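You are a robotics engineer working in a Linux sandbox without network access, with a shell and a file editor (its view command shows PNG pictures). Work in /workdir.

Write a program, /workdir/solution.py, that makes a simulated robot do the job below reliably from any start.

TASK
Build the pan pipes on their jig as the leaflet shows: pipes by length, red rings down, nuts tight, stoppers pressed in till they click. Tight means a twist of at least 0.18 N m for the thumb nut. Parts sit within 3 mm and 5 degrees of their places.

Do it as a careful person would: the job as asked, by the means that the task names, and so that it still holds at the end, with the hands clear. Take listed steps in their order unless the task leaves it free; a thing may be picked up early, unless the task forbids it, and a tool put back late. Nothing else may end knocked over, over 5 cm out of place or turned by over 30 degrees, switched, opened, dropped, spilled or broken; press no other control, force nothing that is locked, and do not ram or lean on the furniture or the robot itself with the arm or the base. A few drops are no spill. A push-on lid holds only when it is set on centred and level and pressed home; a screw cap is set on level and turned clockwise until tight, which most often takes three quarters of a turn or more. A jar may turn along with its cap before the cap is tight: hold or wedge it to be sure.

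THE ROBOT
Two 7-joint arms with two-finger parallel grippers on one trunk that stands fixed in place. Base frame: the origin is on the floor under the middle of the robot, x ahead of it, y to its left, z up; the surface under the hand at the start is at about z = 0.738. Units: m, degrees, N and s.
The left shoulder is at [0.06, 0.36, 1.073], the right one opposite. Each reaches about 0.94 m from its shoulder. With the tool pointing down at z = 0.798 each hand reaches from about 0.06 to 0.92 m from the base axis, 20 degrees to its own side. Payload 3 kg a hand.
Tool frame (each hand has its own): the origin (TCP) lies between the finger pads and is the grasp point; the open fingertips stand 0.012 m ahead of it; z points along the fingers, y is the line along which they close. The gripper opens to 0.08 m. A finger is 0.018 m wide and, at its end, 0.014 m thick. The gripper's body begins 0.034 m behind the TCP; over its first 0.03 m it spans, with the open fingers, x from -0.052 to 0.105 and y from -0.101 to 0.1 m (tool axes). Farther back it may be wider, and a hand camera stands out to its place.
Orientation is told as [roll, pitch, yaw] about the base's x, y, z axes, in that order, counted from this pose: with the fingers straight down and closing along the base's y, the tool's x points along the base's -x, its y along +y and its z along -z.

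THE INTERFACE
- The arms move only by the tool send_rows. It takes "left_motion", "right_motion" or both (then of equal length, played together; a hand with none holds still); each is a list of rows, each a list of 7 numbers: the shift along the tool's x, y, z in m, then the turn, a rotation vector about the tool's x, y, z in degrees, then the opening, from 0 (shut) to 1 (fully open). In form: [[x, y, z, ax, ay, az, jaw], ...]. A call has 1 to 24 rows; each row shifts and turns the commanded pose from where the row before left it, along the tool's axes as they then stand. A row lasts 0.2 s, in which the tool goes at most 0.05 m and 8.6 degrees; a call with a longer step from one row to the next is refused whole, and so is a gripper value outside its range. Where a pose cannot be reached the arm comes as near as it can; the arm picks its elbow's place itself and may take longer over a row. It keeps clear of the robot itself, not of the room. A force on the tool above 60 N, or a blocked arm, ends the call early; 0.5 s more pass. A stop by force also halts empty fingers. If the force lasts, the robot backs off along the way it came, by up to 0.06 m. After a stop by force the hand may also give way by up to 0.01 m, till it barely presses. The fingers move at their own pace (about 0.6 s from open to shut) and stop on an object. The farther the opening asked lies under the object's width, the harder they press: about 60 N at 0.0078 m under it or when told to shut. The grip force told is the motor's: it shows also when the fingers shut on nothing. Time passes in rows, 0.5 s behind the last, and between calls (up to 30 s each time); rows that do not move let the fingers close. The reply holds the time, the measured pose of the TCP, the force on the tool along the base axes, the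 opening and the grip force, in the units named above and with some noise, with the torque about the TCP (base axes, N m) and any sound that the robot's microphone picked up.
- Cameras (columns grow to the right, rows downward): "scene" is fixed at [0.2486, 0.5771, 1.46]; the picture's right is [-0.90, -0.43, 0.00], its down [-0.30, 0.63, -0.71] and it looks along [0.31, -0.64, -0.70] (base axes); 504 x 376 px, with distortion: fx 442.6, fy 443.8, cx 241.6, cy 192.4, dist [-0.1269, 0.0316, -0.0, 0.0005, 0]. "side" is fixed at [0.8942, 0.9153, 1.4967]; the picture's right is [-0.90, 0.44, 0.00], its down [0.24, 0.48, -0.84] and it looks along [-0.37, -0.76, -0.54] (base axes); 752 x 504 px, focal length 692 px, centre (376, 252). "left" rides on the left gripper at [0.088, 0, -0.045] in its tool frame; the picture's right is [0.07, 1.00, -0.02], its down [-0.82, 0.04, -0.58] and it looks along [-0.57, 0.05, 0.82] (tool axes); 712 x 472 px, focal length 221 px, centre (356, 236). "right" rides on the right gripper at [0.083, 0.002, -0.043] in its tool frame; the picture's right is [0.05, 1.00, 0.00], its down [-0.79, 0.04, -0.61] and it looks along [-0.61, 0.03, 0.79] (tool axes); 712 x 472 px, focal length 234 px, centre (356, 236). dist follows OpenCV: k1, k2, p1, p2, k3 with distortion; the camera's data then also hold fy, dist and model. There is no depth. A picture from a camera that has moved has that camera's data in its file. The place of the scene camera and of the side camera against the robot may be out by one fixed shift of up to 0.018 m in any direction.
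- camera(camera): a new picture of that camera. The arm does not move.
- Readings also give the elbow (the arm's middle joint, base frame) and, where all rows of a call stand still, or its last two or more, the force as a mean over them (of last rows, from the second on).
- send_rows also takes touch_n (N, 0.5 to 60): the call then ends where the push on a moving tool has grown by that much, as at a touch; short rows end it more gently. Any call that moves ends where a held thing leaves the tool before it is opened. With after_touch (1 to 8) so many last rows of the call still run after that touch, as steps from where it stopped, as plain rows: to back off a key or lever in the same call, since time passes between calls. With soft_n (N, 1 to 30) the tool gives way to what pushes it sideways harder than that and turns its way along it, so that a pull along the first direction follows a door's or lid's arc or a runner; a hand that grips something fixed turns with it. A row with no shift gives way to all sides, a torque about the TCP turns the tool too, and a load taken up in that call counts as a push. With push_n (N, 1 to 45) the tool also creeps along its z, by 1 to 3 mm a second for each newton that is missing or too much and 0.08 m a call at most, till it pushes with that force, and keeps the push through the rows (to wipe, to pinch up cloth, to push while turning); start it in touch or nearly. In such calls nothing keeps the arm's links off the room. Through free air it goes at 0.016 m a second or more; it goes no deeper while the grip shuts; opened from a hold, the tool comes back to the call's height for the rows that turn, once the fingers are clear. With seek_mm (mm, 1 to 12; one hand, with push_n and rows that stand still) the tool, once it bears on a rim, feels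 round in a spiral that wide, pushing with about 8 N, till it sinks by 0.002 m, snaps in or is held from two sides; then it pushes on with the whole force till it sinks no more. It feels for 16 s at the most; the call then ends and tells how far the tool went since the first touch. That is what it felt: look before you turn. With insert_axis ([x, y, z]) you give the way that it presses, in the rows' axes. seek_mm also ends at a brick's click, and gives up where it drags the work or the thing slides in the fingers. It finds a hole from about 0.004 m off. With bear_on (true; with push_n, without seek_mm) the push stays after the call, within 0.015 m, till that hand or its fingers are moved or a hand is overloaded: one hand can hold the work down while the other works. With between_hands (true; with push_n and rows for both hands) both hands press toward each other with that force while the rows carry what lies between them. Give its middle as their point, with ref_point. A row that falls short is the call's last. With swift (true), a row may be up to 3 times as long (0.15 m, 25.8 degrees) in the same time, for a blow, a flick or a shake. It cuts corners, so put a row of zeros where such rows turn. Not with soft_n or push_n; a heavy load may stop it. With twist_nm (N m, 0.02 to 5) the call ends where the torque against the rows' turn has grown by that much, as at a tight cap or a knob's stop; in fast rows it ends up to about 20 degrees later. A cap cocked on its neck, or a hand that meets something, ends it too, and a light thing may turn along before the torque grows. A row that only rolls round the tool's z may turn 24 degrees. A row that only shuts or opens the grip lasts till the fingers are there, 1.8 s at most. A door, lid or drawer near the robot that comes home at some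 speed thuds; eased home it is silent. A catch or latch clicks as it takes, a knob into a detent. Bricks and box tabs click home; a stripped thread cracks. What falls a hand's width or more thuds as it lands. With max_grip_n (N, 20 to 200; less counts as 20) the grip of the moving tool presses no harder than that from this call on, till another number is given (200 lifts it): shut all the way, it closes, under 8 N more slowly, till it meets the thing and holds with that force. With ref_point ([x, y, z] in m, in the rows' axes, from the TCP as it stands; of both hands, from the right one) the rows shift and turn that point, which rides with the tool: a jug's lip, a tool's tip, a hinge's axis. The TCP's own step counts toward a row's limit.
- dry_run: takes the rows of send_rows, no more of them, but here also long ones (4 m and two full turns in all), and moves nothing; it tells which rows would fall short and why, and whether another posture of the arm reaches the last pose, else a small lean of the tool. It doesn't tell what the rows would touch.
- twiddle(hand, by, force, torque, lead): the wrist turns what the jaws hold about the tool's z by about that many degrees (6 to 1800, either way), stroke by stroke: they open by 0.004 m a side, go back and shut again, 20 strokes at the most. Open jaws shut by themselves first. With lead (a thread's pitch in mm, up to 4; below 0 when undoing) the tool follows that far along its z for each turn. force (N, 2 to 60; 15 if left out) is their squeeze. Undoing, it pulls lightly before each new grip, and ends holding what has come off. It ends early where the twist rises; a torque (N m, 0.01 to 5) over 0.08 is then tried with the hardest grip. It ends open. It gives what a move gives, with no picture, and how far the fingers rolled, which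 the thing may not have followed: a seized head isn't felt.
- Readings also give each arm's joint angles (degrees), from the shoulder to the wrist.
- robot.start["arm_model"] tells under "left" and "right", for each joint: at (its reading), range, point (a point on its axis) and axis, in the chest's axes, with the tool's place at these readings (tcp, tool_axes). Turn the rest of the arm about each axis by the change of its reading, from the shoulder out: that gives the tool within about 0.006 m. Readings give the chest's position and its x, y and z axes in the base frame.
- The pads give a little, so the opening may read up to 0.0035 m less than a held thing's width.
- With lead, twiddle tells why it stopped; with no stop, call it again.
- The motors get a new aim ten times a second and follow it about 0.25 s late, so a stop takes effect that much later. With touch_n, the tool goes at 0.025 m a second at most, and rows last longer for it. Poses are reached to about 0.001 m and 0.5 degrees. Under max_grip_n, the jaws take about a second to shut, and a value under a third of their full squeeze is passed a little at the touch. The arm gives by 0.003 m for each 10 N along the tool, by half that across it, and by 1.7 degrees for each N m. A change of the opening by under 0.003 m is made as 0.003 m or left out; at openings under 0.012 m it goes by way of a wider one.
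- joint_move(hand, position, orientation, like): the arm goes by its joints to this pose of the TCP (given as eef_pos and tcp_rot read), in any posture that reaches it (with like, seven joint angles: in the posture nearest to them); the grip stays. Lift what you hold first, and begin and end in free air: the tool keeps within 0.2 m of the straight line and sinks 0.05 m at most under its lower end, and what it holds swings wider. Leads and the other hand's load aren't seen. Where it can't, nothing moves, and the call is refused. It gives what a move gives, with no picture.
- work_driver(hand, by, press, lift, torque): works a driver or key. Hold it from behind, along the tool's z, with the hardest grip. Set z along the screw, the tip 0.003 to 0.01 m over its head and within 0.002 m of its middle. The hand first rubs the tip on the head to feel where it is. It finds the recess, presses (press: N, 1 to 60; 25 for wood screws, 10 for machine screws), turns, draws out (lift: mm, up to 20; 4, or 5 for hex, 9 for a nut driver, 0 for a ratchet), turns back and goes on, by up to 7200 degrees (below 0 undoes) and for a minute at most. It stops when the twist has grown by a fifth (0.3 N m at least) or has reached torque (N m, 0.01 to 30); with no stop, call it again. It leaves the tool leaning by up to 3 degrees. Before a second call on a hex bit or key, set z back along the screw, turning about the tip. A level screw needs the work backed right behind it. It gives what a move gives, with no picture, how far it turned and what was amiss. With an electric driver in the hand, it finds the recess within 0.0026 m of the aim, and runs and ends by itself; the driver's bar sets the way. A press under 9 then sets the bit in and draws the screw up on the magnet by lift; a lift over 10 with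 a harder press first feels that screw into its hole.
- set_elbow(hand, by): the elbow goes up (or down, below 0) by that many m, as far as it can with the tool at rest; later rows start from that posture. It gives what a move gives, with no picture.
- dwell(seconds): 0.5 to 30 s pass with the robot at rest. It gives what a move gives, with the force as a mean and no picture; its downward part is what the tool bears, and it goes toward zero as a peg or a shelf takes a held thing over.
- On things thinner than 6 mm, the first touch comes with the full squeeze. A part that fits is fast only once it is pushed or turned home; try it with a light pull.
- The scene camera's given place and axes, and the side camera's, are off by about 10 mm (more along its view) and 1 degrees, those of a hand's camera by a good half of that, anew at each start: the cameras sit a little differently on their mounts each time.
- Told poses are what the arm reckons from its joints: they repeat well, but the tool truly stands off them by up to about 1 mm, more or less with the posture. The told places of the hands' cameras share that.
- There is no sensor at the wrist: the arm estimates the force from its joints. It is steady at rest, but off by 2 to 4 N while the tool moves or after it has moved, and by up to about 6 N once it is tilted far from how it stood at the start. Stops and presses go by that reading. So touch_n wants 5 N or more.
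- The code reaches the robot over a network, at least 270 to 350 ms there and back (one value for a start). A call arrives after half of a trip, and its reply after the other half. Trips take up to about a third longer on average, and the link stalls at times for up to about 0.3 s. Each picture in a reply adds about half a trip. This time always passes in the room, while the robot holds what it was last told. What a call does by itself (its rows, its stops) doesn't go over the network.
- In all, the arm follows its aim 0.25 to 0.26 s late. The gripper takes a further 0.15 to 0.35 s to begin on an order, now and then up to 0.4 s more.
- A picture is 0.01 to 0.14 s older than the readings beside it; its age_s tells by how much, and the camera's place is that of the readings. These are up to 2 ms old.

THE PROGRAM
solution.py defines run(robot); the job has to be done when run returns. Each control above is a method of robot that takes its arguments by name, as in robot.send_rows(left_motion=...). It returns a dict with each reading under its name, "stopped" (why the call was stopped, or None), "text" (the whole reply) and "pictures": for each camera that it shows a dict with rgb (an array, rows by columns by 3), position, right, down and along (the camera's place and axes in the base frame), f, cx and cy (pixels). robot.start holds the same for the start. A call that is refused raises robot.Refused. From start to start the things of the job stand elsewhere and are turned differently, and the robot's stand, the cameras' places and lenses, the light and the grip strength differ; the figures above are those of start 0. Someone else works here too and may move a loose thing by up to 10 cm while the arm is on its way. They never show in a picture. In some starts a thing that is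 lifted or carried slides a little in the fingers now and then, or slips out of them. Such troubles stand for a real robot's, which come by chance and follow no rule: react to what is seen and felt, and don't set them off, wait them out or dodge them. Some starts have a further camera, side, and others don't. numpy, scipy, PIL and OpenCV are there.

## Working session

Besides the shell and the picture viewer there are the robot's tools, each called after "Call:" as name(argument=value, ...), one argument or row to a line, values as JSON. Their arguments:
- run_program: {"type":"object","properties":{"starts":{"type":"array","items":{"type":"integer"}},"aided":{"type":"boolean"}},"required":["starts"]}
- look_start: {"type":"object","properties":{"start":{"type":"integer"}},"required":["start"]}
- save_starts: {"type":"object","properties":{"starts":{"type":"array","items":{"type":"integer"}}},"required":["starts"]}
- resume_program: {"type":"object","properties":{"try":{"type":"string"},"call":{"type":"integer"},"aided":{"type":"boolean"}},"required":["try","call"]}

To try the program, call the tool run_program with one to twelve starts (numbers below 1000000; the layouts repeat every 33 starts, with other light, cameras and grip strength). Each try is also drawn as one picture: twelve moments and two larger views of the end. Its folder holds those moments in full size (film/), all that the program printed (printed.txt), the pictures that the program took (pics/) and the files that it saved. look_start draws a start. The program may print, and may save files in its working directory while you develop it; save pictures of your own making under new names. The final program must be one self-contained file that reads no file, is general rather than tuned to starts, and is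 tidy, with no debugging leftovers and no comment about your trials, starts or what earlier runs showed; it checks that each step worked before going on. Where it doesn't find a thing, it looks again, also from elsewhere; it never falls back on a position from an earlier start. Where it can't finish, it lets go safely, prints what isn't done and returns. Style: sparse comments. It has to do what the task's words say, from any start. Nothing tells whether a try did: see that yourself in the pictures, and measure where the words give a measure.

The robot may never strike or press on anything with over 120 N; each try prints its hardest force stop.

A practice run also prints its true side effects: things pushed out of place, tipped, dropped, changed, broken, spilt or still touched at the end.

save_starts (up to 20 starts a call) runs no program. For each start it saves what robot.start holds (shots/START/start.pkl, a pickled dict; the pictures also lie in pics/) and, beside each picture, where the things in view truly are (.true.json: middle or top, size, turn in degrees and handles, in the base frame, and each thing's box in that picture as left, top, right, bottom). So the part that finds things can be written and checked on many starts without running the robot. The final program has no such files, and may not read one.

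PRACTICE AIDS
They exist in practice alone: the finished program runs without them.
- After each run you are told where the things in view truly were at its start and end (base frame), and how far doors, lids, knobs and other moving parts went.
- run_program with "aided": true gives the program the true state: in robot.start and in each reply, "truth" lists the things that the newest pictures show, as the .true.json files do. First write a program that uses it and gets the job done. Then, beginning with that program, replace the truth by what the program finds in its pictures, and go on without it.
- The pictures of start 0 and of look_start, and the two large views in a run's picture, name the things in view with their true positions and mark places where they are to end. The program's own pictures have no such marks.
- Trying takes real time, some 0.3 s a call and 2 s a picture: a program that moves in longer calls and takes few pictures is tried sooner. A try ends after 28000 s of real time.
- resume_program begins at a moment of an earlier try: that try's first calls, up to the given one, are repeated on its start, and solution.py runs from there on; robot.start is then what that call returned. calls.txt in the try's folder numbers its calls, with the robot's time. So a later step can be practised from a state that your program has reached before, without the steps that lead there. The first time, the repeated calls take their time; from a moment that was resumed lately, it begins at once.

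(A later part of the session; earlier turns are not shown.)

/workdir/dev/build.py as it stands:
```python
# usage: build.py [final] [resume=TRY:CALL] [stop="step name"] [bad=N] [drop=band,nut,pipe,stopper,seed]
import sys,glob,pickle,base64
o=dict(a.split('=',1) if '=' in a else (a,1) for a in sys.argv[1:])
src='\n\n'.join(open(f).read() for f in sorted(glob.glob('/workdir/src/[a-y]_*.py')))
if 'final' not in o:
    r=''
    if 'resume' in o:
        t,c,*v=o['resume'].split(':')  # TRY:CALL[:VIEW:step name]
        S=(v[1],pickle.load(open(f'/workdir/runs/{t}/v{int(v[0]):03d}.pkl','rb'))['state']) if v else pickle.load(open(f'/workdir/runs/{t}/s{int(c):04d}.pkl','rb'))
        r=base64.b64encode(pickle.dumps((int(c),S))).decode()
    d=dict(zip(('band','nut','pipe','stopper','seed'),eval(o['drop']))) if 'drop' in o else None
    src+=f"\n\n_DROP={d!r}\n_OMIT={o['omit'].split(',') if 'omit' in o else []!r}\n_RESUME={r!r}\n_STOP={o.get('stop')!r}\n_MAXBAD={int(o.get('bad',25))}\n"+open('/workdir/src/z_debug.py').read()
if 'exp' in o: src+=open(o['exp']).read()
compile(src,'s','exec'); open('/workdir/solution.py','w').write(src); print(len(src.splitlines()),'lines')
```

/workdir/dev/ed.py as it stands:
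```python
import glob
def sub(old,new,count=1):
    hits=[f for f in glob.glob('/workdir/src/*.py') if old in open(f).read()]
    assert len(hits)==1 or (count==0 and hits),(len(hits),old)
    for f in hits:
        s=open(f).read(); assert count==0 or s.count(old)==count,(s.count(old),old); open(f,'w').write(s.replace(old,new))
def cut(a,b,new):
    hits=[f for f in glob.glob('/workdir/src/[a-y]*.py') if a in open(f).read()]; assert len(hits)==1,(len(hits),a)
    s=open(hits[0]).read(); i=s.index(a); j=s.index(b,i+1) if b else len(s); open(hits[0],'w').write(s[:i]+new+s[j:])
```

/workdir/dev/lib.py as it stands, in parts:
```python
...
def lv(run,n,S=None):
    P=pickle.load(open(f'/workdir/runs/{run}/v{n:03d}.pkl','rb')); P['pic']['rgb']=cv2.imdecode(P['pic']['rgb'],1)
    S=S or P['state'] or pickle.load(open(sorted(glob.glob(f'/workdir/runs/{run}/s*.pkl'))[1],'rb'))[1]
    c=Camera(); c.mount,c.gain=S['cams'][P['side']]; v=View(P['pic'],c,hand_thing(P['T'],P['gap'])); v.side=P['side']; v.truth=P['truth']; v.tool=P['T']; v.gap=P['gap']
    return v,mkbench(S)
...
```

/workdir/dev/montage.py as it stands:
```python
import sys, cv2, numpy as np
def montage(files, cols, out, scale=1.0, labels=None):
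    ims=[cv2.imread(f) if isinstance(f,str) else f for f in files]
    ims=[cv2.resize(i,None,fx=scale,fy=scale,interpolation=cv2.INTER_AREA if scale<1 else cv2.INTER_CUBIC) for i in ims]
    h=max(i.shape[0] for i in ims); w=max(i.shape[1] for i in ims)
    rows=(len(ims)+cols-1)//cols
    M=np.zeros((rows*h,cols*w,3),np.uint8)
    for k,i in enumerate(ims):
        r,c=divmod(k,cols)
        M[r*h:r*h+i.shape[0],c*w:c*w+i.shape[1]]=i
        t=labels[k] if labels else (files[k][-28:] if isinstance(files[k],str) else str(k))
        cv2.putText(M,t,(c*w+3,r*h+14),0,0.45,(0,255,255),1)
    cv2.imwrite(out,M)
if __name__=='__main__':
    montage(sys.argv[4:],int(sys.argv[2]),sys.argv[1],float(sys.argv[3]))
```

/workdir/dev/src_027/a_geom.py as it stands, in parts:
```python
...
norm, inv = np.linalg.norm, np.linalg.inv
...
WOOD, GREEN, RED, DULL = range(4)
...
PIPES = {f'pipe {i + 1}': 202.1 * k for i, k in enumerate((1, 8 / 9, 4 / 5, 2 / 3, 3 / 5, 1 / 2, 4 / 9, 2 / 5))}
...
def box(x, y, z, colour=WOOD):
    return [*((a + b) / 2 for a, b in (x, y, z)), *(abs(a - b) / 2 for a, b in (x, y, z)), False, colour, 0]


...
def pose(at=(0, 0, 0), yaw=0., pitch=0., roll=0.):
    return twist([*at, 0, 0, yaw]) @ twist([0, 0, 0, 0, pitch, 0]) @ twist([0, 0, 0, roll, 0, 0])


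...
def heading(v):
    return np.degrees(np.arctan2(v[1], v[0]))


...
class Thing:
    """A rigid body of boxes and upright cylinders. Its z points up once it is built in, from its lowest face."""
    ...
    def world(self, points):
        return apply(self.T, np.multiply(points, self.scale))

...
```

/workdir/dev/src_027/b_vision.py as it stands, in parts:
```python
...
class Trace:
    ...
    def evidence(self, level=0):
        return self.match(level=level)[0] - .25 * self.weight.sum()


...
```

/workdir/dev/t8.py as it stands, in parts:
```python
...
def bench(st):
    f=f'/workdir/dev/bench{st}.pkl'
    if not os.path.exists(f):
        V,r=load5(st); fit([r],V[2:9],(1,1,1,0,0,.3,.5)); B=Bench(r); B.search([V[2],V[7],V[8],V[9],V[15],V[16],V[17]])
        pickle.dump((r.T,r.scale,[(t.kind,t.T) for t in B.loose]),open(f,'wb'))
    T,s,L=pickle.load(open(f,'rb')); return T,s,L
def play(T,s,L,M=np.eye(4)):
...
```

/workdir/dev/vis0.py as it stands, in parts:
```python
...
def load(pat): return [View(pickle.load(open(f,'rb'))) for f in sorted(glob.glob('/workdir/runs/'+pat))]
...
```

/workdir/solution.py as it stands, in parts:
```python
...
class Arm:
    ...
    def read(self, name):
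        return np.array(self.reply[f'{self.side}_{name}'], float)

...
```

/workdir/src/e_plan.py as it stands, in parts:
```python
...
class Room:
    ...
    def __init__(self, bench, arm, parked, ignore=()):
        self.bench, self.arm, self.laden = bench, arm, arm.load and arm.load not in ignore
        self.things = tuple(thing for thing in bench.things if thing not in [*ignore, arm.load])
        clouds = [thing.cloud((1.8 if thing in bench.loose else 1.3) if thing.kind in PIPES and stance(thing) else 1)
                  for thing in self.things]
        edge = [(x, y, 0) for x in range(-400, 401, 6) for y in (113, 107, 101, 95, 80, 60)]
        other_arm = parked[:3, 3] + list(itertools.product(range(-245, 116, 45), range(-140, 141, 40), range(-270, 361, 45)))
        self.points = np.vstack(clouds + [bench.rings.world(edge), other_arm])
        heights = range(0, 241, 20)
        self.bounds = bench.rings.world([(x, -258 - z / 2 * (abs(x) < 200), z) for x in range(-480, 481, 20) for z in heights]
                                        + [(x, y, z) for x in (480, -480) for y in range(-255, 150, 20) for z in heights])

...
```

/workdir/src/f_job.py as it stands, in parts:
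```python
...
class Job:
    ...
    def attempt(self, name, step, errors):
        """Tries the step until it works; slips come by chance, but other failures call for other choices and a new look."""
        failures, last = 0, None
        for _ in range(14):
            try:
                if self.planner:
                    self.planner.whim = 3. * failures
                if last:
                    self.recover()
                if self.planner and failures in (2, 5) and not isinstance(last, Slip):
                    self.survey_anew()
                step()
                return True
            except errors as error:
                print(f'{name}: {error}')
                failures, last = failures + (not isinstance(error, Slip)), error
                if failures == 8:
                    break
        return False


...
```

```bash
cd /workdir/dev; W=175 ./lg 028_start18 1125 1345 | grep -v "search \[\]\|look_at\|fold\|SWING" | cut -d' ' -f3- | head -60
```

```text
descend left 1.4 off [0.12 0.31]
pushed -0.4 True
STEP fit the stopper of pipe 8 real 2972s
PLAN 5s ('left', 'stopper', 0, 'cost 26', 'at', [56.0, -43.0, 8.0], '[615.9 183.8 767.8 | -0.7 -12.0 -0.0]', 'open 37.6', 'rest', '[562.7 -99.1 767.8 | -53.3 -12.
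look v128 left observe
look v129 left observe
descend left -1.5 off [0.41 0.07]
reached True [-0.19 0.46 -0. 2.07 0. 0.11]
TROUBLE Trouble('the grip missed the stopper') 
PLAN 6s ('left', 'stopper', 0, 'cost 31', 'at', [56.0, -42.0, 8.0], '[615.9 183.9 768.0 | -2.8 -12.0 0.0]', 'open 37.6', 'rest', '[543.6 -101.5 767.8 | -83.3 -12.
look v130 left observe
GONE [('stopper', [54.0, -57.0, 8.0])]
FOUND stopper [117, -52, 8] yaw 9 tilt 93
search [('stopper', 0, [117.0, -52.0, 8.0])] missing []
reached False [ -0.31 -19.05 9.65 -38.44 -0. -2.01]
PLAN 5s ('right', 'stopper', 0, 'cost 34', 'at', [117.0, -52.0, 8.0], '[611.7 241.9 769.0 | -159.2 39.8 2.9]', 'open 34.4', 'rest', '[563.2 -101.1 772.1 | 68.2 -5
look v131 right observe
look v132 right observe
descend left 4.9 off [-1.08 0.04]
TROUBLE Trouble('the fingers were stopped on the way to the stopper') 
search [('stopper', 0, [118.0, -51.0, 8.0])] missing []
PLAN 5s ('right', 'stopper', 0, 'cost 35', 'at', [118.0, -51.0, 8.0], '[615.6 244.1 767.9 | -159.9 32.9 1.0]', 'open 34.4', 'rest', '[536.6 -49.4 768.3 | 67.5 3.0
look v143 right observe
look v144 right observe
descend left 11.8 off [-0.31 -0.61]
TROUBLE Trouble('the fingers were stopped on the way to the stopper') 
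PLAN 5s ('right', 'stopper', 0, 'cost 38', 'at', [118.0, -51.0, 9.0], '[611.5 242.2 770.1 | -157.5 39.8 2.9]', 'open 34.4', 'rest', '[538.1 -46.1 771.8 | 69.0 9.9
look v145 right observe
look v146 right observe
descend left 5.2 off [-0.53 0.55]
TROUBLE Trouble('the fingers were stopped on the way to the stopper') 
PLAN 5s ('left', 'stopper', 0, 'cost 30', 'at', [118.0, -51.0, 10.0], '[611.9 242.6 766.2 | 18.9 -15.0 -0.1]', 'open 34.4', 'rest', '[534.5 -48.3 768.7 | 5.0 30.0
look v147 left observe
look v148 left observe
descend left 4.5 off [-0.25 -0.08]
TROUBLE Trouble('the fingers were stopped on the way to the stopper') 
search [('stopper', 0, [118.0, -51.0, 8.0])] missing []
PLAN 5s ('right', 'stopper', 0, 'cost 40', 'at', [118.0, -51.0, 8.0], '[612.6 243.4 769.1 | 16.0 -23.0 0.0]', 'open 34.4', 'rest', '[562.7 -102.3 770.8 | -115.8 2
look v159 right observe
look v160 right observe
descend left -0.5 off [ 0.59 -0.37]
reached True [ 0.21 0.1 -0.51 2.06 0. 0.11]
picked gap 21.0 of 22.4
descend left -2.5 off [0.91 0.66]
PLAN 7s ('right', 'stopper', 0, 'cost 29', 'at', [-223.0, 46.0, 8.0], '[564.0 -99.0 767.6 | 67.5 3.0 0.1]', 'open 34.4', 'rest', '[537.7 -46.7 767.6 | 67.5 3.0 0.
look v161 right observe
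reached False [-0.04 6.44 0.29 2.74 0. 0.14]
PLAN 0s ('right', 'stopper', 0, 'cost 21', 'at', [-218.0, 43.0, 8.0], '[573.3 -99.0 768.3 | -26.0 45.0 0.0]', 'open 28.4', 'build', '[695.1 47.8 860.5 | 111.5 -48
look v162 right observe
look v163 right observe
descend left -0.1 off [ 0.08 -0.22]
reached True [-0.51 0.02 0.03 0.13 -0. 0.01]
picked gap 14.7 of 16.4
look v164 right follow_load
load moved [-0.28 -0.37 -0.25 -0. 0. -0. ] tip [-0.28 -0.37 -0.25] score [0.68 0.68] 
look v165 right follow_load
load moved [-0.03 -0.06 -0.02 0. -0. 0. ] tip [-0.03 -0.06 -0.02] score [0.47 0.47] 
top moved [ 0.94 -0.08 1.15] 0.54
```

```bash
cd /workdir/dev; grep -B2 "descend left \(4.9\|11.8\|5.2\|4.5\) " ../runs/028_start18/log.txt | awk '{n=substr($2,2)+0; if(n>1140) print}' | tr -s ' ' | cut -c1-150; grep -B8 "descend left 8.9" ../runs/028_start68/log.txt | tr -s ' ' | cut -c1-150 | grep -v " \. r [0-9]* \["; W=200 ./lg 028_start68 986 986 | grep PLAN; ./cv 4 028_start18:131:118,-51,8:45:sto :132:118,-51,8:45:sto :148:118,-51,8:45:sto :160:118,-51,8:45:sto
```

```text
2284.9 #1170 . r 13 {'touch_n': 6} [610.2 242.7 775.3] [-156.6, 39.6, 3.1] F [-0.2, -2.2, -0.8] Tz -0.02 gap 33.9 0.1 row 9 (right hand): the force on
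2286.6 #1171 . r 6 {'touch_n': 8} [610.5 242.4 774.9] [-156.8, 39.7, 3.1] F [0.8, -1.6, -2.0] Tz -0.13 gap 33.9 0.1 row 4 (right hand): the force on t
2286.6 #1171 descend left 4.9 off [-1.08 0.04]
2408.8 #1224 . r 13 {'touch_n': 6} [615.7 242.9 780.7] [-159.4, 33.2, 1.3] F [1.4, -0.2, -1.3] Tz -0.1 gap 34.5 0.0 row 7 (right hand): the force on t
2410.5 #1225 . r 10 {'touch_n': 8} [615.8 243.1 780.7] [-159.5, 33.4, 1.5] F [0.9, -1.7, -0.8] Tz -0.01 gap 34.5 0.1 row 4 (right hand): the force on 
2410.5 #1225 descend left 11.8 off [-0.31 -0.61]
2452.5 #1242 . r 13 {'touch_n': 6} [610.8 242.9 775.8] [-156.8, 40.0, 3.1] F [-0.7, -1.5, -1.8] Tz 0.05 gap 34.5 0.1 row 10 (right hand): the force on
2454.3 #1243 . r 6 {'touch_n': 8} [610.9 243. 775.7] [-156.8, 40.3, 3.4] F [0.7, -2.3, -1.9] Tz 0.16 gap 34.5 0.0 row 5 (right hand): the force on the
2454.3 #1243 descend left 5.2 off [-0.53 0.55]
2493.3 #1260 . l 13 {'touch_n': 6} [611.9 241.5 769.7] [16.7, -15.0, 0.0] F [1.7, 1.3, 1.5] Tz -0.06 gap 34.2 0.1 row 9 (left hand): the force on the 
2495.1 #1261 . l 5 {'touch_n': 8} [611.9 242. 769.5] [16.7, -15.2, -0.4] F [2.5, 1.0, 3.0] Tz -0.08 gap 34.2 0.0 row 4 (left hand): the force on the t
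2495.1 #1261 descend left 4.5 off [-0.25 -0.08]
1853.8 #989 look v130 right observe
1857.3 #992 look v131 right observe
1863.0 #995 . r 13 {'touch_n': 6} [492. 3.5 759.3] [65.7, -0.1, -0.1] F [0.2, -1.6, 1.2] Tz 0.13 gap 31.2 0.1 row 8 (right hand): the force on the too
1864.6 #996 . r 8 {'touch_n': 8} [491.8 3.1 759.3] [65.7, -0.1, -0.1] F [0.1, -1.6, 1.1] Tz 0.09 gap 31.2 0.1 row 4 (right hand): the force on the too
1864.6 #996 descend left 8.9 off [ 1.01 -0.38]
1840.2 #986 PLAN 9s ('right', 'stopper', 0, 'cost 21', 'at', [52.0, 21.0, 8.0], '[489.9 2.5 750.2 | 64.2 0.0 0.0]', 'open 31.6', 'rest', '[461.3 171.3 750.0 | 158.5 0.0 0.0]')
```

View /workdir/dev/m.png

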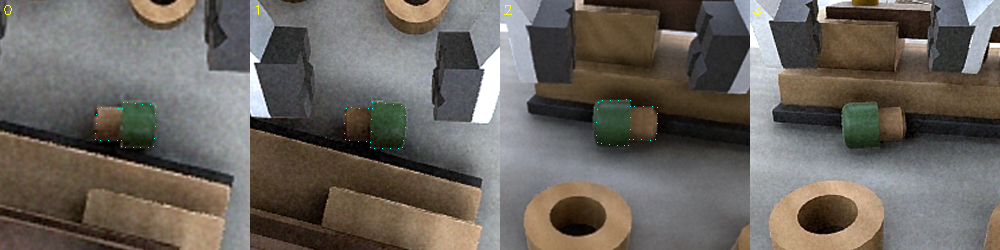

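```bash
cd /workdir/dev; cat > t66.py <<'E'
from lib import *
for run,ns in (('028_start18',(131,132,147,148,160)),('028_start5',(1,4,9,12)),('028_start69',(1,4,9,12))):
    V=[lv(run,n)[0] for n in ns]; b=lv(run,ns[-1] if ns[0]>20 else 18)[1]
    def ev(x,y,z):
        t=Thing('foot',b.jig.T,b.scale,(np.array([box((-x,x),(-y,y),(0,z),DULL)],float),[]))
        return b.evidence(t,V)
    best=max((ev(162,y,z),y,z) for y in np.arange(37,46,.5) for z in np.arange(3,8,.5)); bx=max((ev(x,*best[1:]),x) for x in np.arange(157,168,.5))
    print(run,best,bx)
E
OMP_NUM_THREADS=1 python3 t66.py
```

```text
028_start18 (np.float64(21.814233353377244), np.float64(43.5), np.float64(7.5)) (np.float64(23.11262787410023), np.float64(162.5))
028_start5 (np.float64(64.96518802087296), np.float64(41.5), np.float64(3.0)) (np.float64(65.46529448637227), np.float64(163.0))
028_start69 (np.float64(45.81956464587202), np.float64(42.0), np.float64(3.0)) (np.float64(46.35267131779048), np.float64(161.0))
```

```bash
cd /workdir/dev; python3 - <<'E'
from ed import *
sub("""        other_arm = parked[:3, 3]""","""        foot = [(x, y, 5) for x in range(-162, 163, 4) for y in range(-42, 43, 4) if abs(x) == 162 or abs(y) == 42]
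        other_arm = parked[:3, 3]""")
sub("[bench.rings.world(edge), other_arm]","[bench.rings.world(edge), bench.jig.world(foot), other_arm]")
sub("for _ in range(14):","for _ in range(18):")
sub("failures in (2, 5) and","failures % 3 == 2 and")
sub("if failures == 8:","if failures == 11:")
E
sed -n 25,50p t8.py; ls bench*.pkl
```

```text
                for h in ():
                    Q=between(at_level(a.aim,max(a.aim[2,3],g[2,3])+h),shifted(g,UP*h)); print('    ',a.posture(Q)[0].round(),np.round(list(r.gaps(Q,m.opening,r.points))))
            a.load=None; a.aim=m.goal; y,p,_=angles(m.goal)
            txt+=(m.thing.kind+':' if m.thing.kind!=k else '')+'%s%.0f/%.0f c%.0f'%(a.side[0].upper(),y,p,m.cost)+(' NOROUTE' if nr<0 else '')+('>' if m.rest is not None else '')
            if m.rest is None: m.thing.T=seat; B.built.append(m.thing); break
            m.thing.T=m.rest; B.loose.append(m.thing)
        out.append(txt+(' %.0fs'%(time.time()-t0) if time.time()-t0>4 else ''))
    return out
if __name__=='__main__':
  for st in map(int,sys.argv[1:]):
    T,s,L=bench(st); o=play(T,s,L); print(st,T[:2,3].round(),'rests',sum(x.count('>') for x in o),[(i,x) for i,x in enumerate(o) if 'NO' in x or max(map(int,re.findall(r' c(\d+)',x)))>22],flush=True)
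bench1.pkl
bench14.pkl
bench17.pkl
bench18.pkl
bench3.pkl
bench33.pkl
bench36.pkl
bench4.pkl
bench43.pkl
bench67.pkl
bench7.pkl
bench8.pkl
```

```bash
cd /workdir/dev; cat > t67.py <<'E'
# planner dry play on recombined layouts
from t8 import *
Ls={}
for d in sorted(glob.glob('/workdir/runs/0[12][0-9]_start*')):
    if d.split('/')[-1]<'018': continue
    f=sorted(glob.glob(d+'/s*.pkl'))
    if len(f)>1:
        S=pickle.load(open(f[1],'rb'))[1]
        if S and len(S['loose'])==20: Ls[int(d.split('start')[1])]=S
K=sorted(Ls)
if sys.argv[1]=='show':
    for k in K: print(k,Ls[k]['rings'][0][:2,3].round(),round(heading(Ls[k]['rings'][0][:3,0])),end='; ')
    sys.exit()
def make(seed):
    r=np.random.default_rng(seed); a,b,c,d,e=(Ls[k] for k in r.choice(K,5)); Ta,s=a['rings']
    T=pose([b['rings'][0][0,3],c['rings'][0][1,3],Ta[2,3]],heading(d['rings'][0][:3,0]))
    L=[(k,T@inv(Ta)@t) for k,t in a['loose']]; names=iter(r.permutation(list(PIPES)))
    return T,s,[(str(next(names)) if k in PIPES else k,t) for k,t in L]
if __name__=='__main__':
  for seed in eval(sys.argv[1]):
    T,s,L=make(seed); t=time.time(); o=play(T,s,L)
    print(seed,T[:2,3].round(),round(heading(T[:3,0])),'rests',sum(x.count('>') for x in o),[(i,x) for i,x in enumerate(o) if 'NO' in x or x.count('>')>3],'%.0fs'%(time.time()-t),flush=True)
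E
export OMP_NUM_THREADS=1; python3 t67.py show; echo; (timeout 560 python3 t67.py "range(0,40,2)" > /tmp/a.txt 2>&1 & timeout 560 python3 t67.py "range(1,40,2)" > /tmp/b.txt 2>&1; wait); cat /tmp/a.txt /tmp/b.txt | cut -c1-250
```

```text
0 [504. -12.] 83; 1 [627.  12.] 95; 2 [503. -56.] 83; 3 [511. -90.] 83; 4 [608.  55.] 104; 5 [561.  18.] 86; 6 [631. -92.] 90; 7 [488.  -6.] 90; 8 [ 500. -123.] 85; 9 [546. -23.] 86; 10 [ 432. -208.] 76; 11 [572. -73.] 96; 13 [ 610. -194.] 82; 14 [591. -26.] 85; 15 [641.  47.] 98; 16 [ 598. -164.] 82; 17 [509.  22.] 91; 18 [582. 123.] 97; 19 [ 556. -155.] 81; 47 [591. -26.] 85; 52 [ 556. -155.] 81; 69 [510. -90.] 83; 76 [ 432. -208.] 76; 100 [626.  12.] 95; 
0 [ 598. -194.] 90 rests 4 [] 42s
2 [631. -56.] 90 rests 7 [] 53s
4 [432. -90.] 82 rests 7 [] 117s
6 [ 610. -194.] 85 rests 7 [] 63s
8 [488.  18.] 95 rests 7 [] 106s
10 [432. -92.] 104 rests 5 [] 50s
  NR left [820.19 218.55 939.7 ] [68.04  0.    0.  ] [741.51  41.59 995.88] [75.7  0.   0. ] [9.9  8.26] [np.float64(12.048346279127527), np.float64(4.102989756973528)]
12 [631.  12.] 76 rests 8 [(5, 'L76/0 c12 NOROUTE')] 77s
1 [ 610. -155.] 76 rests 6 [] 41s
3 [503.  55.] 86 rests 7 [] 41s
5 [591. -12.] 85 rests 8 [] 58s
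7 [598.  22.] 83 rests 7 [] 87s
9 [556.  12.] 90 rests 7 [] 79s
11 [511. -26.] 96 rests 6 [] 82s
13 [556. -26.] 81 rests 7 [] 90s
15 [509.  22.] 85 rests 7 [] 76s
```

```bash
cd /workdir/dev; python3 build.py final; cp -r ../src src_029; cd ..; python3 -m pyflakes solution.py 2>&1 | head; grep -n "print(\|open(\|pickle" solution.py; awk 'length>135' solution.py | wc -l; python3 - <<'E'
import ast,re
s=open('/workdir/solution.py').read(); t=ast.parse(s)
for n in ast.walk(t):
    if isinstance(n,(ast.FunctionDef,ast.ClassDef)) and len(re.findall(r'\b'+n.name+r'\b',s))<2: print('unused',n.name)
for n in t.body:
    if isinstance(n,ast.Assign):
        for x in ast.walk(n.targets[0]):
            if isinstance(x,ast.Name) and len(re.findall(r'\b'+x.id+r'\b',s))<2: print('unused',x.id)
E
```

```text
1787 lines
python3.13: No module named pyflakes
1769:                print(f'{name}: {error}')
1785:        print('Not done:', '; '.join(name for name, _ in steps[:-1] or steps))
1787:        print('The pan pipes are built.')
2
unused run
```

```bash
cd /workdir; wc -l solution.py; grep -c "_DROP\|_log" solution.py; ls runs | tail -2
```

```text
1787 solution.py
0
028_start69
028_start76
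```

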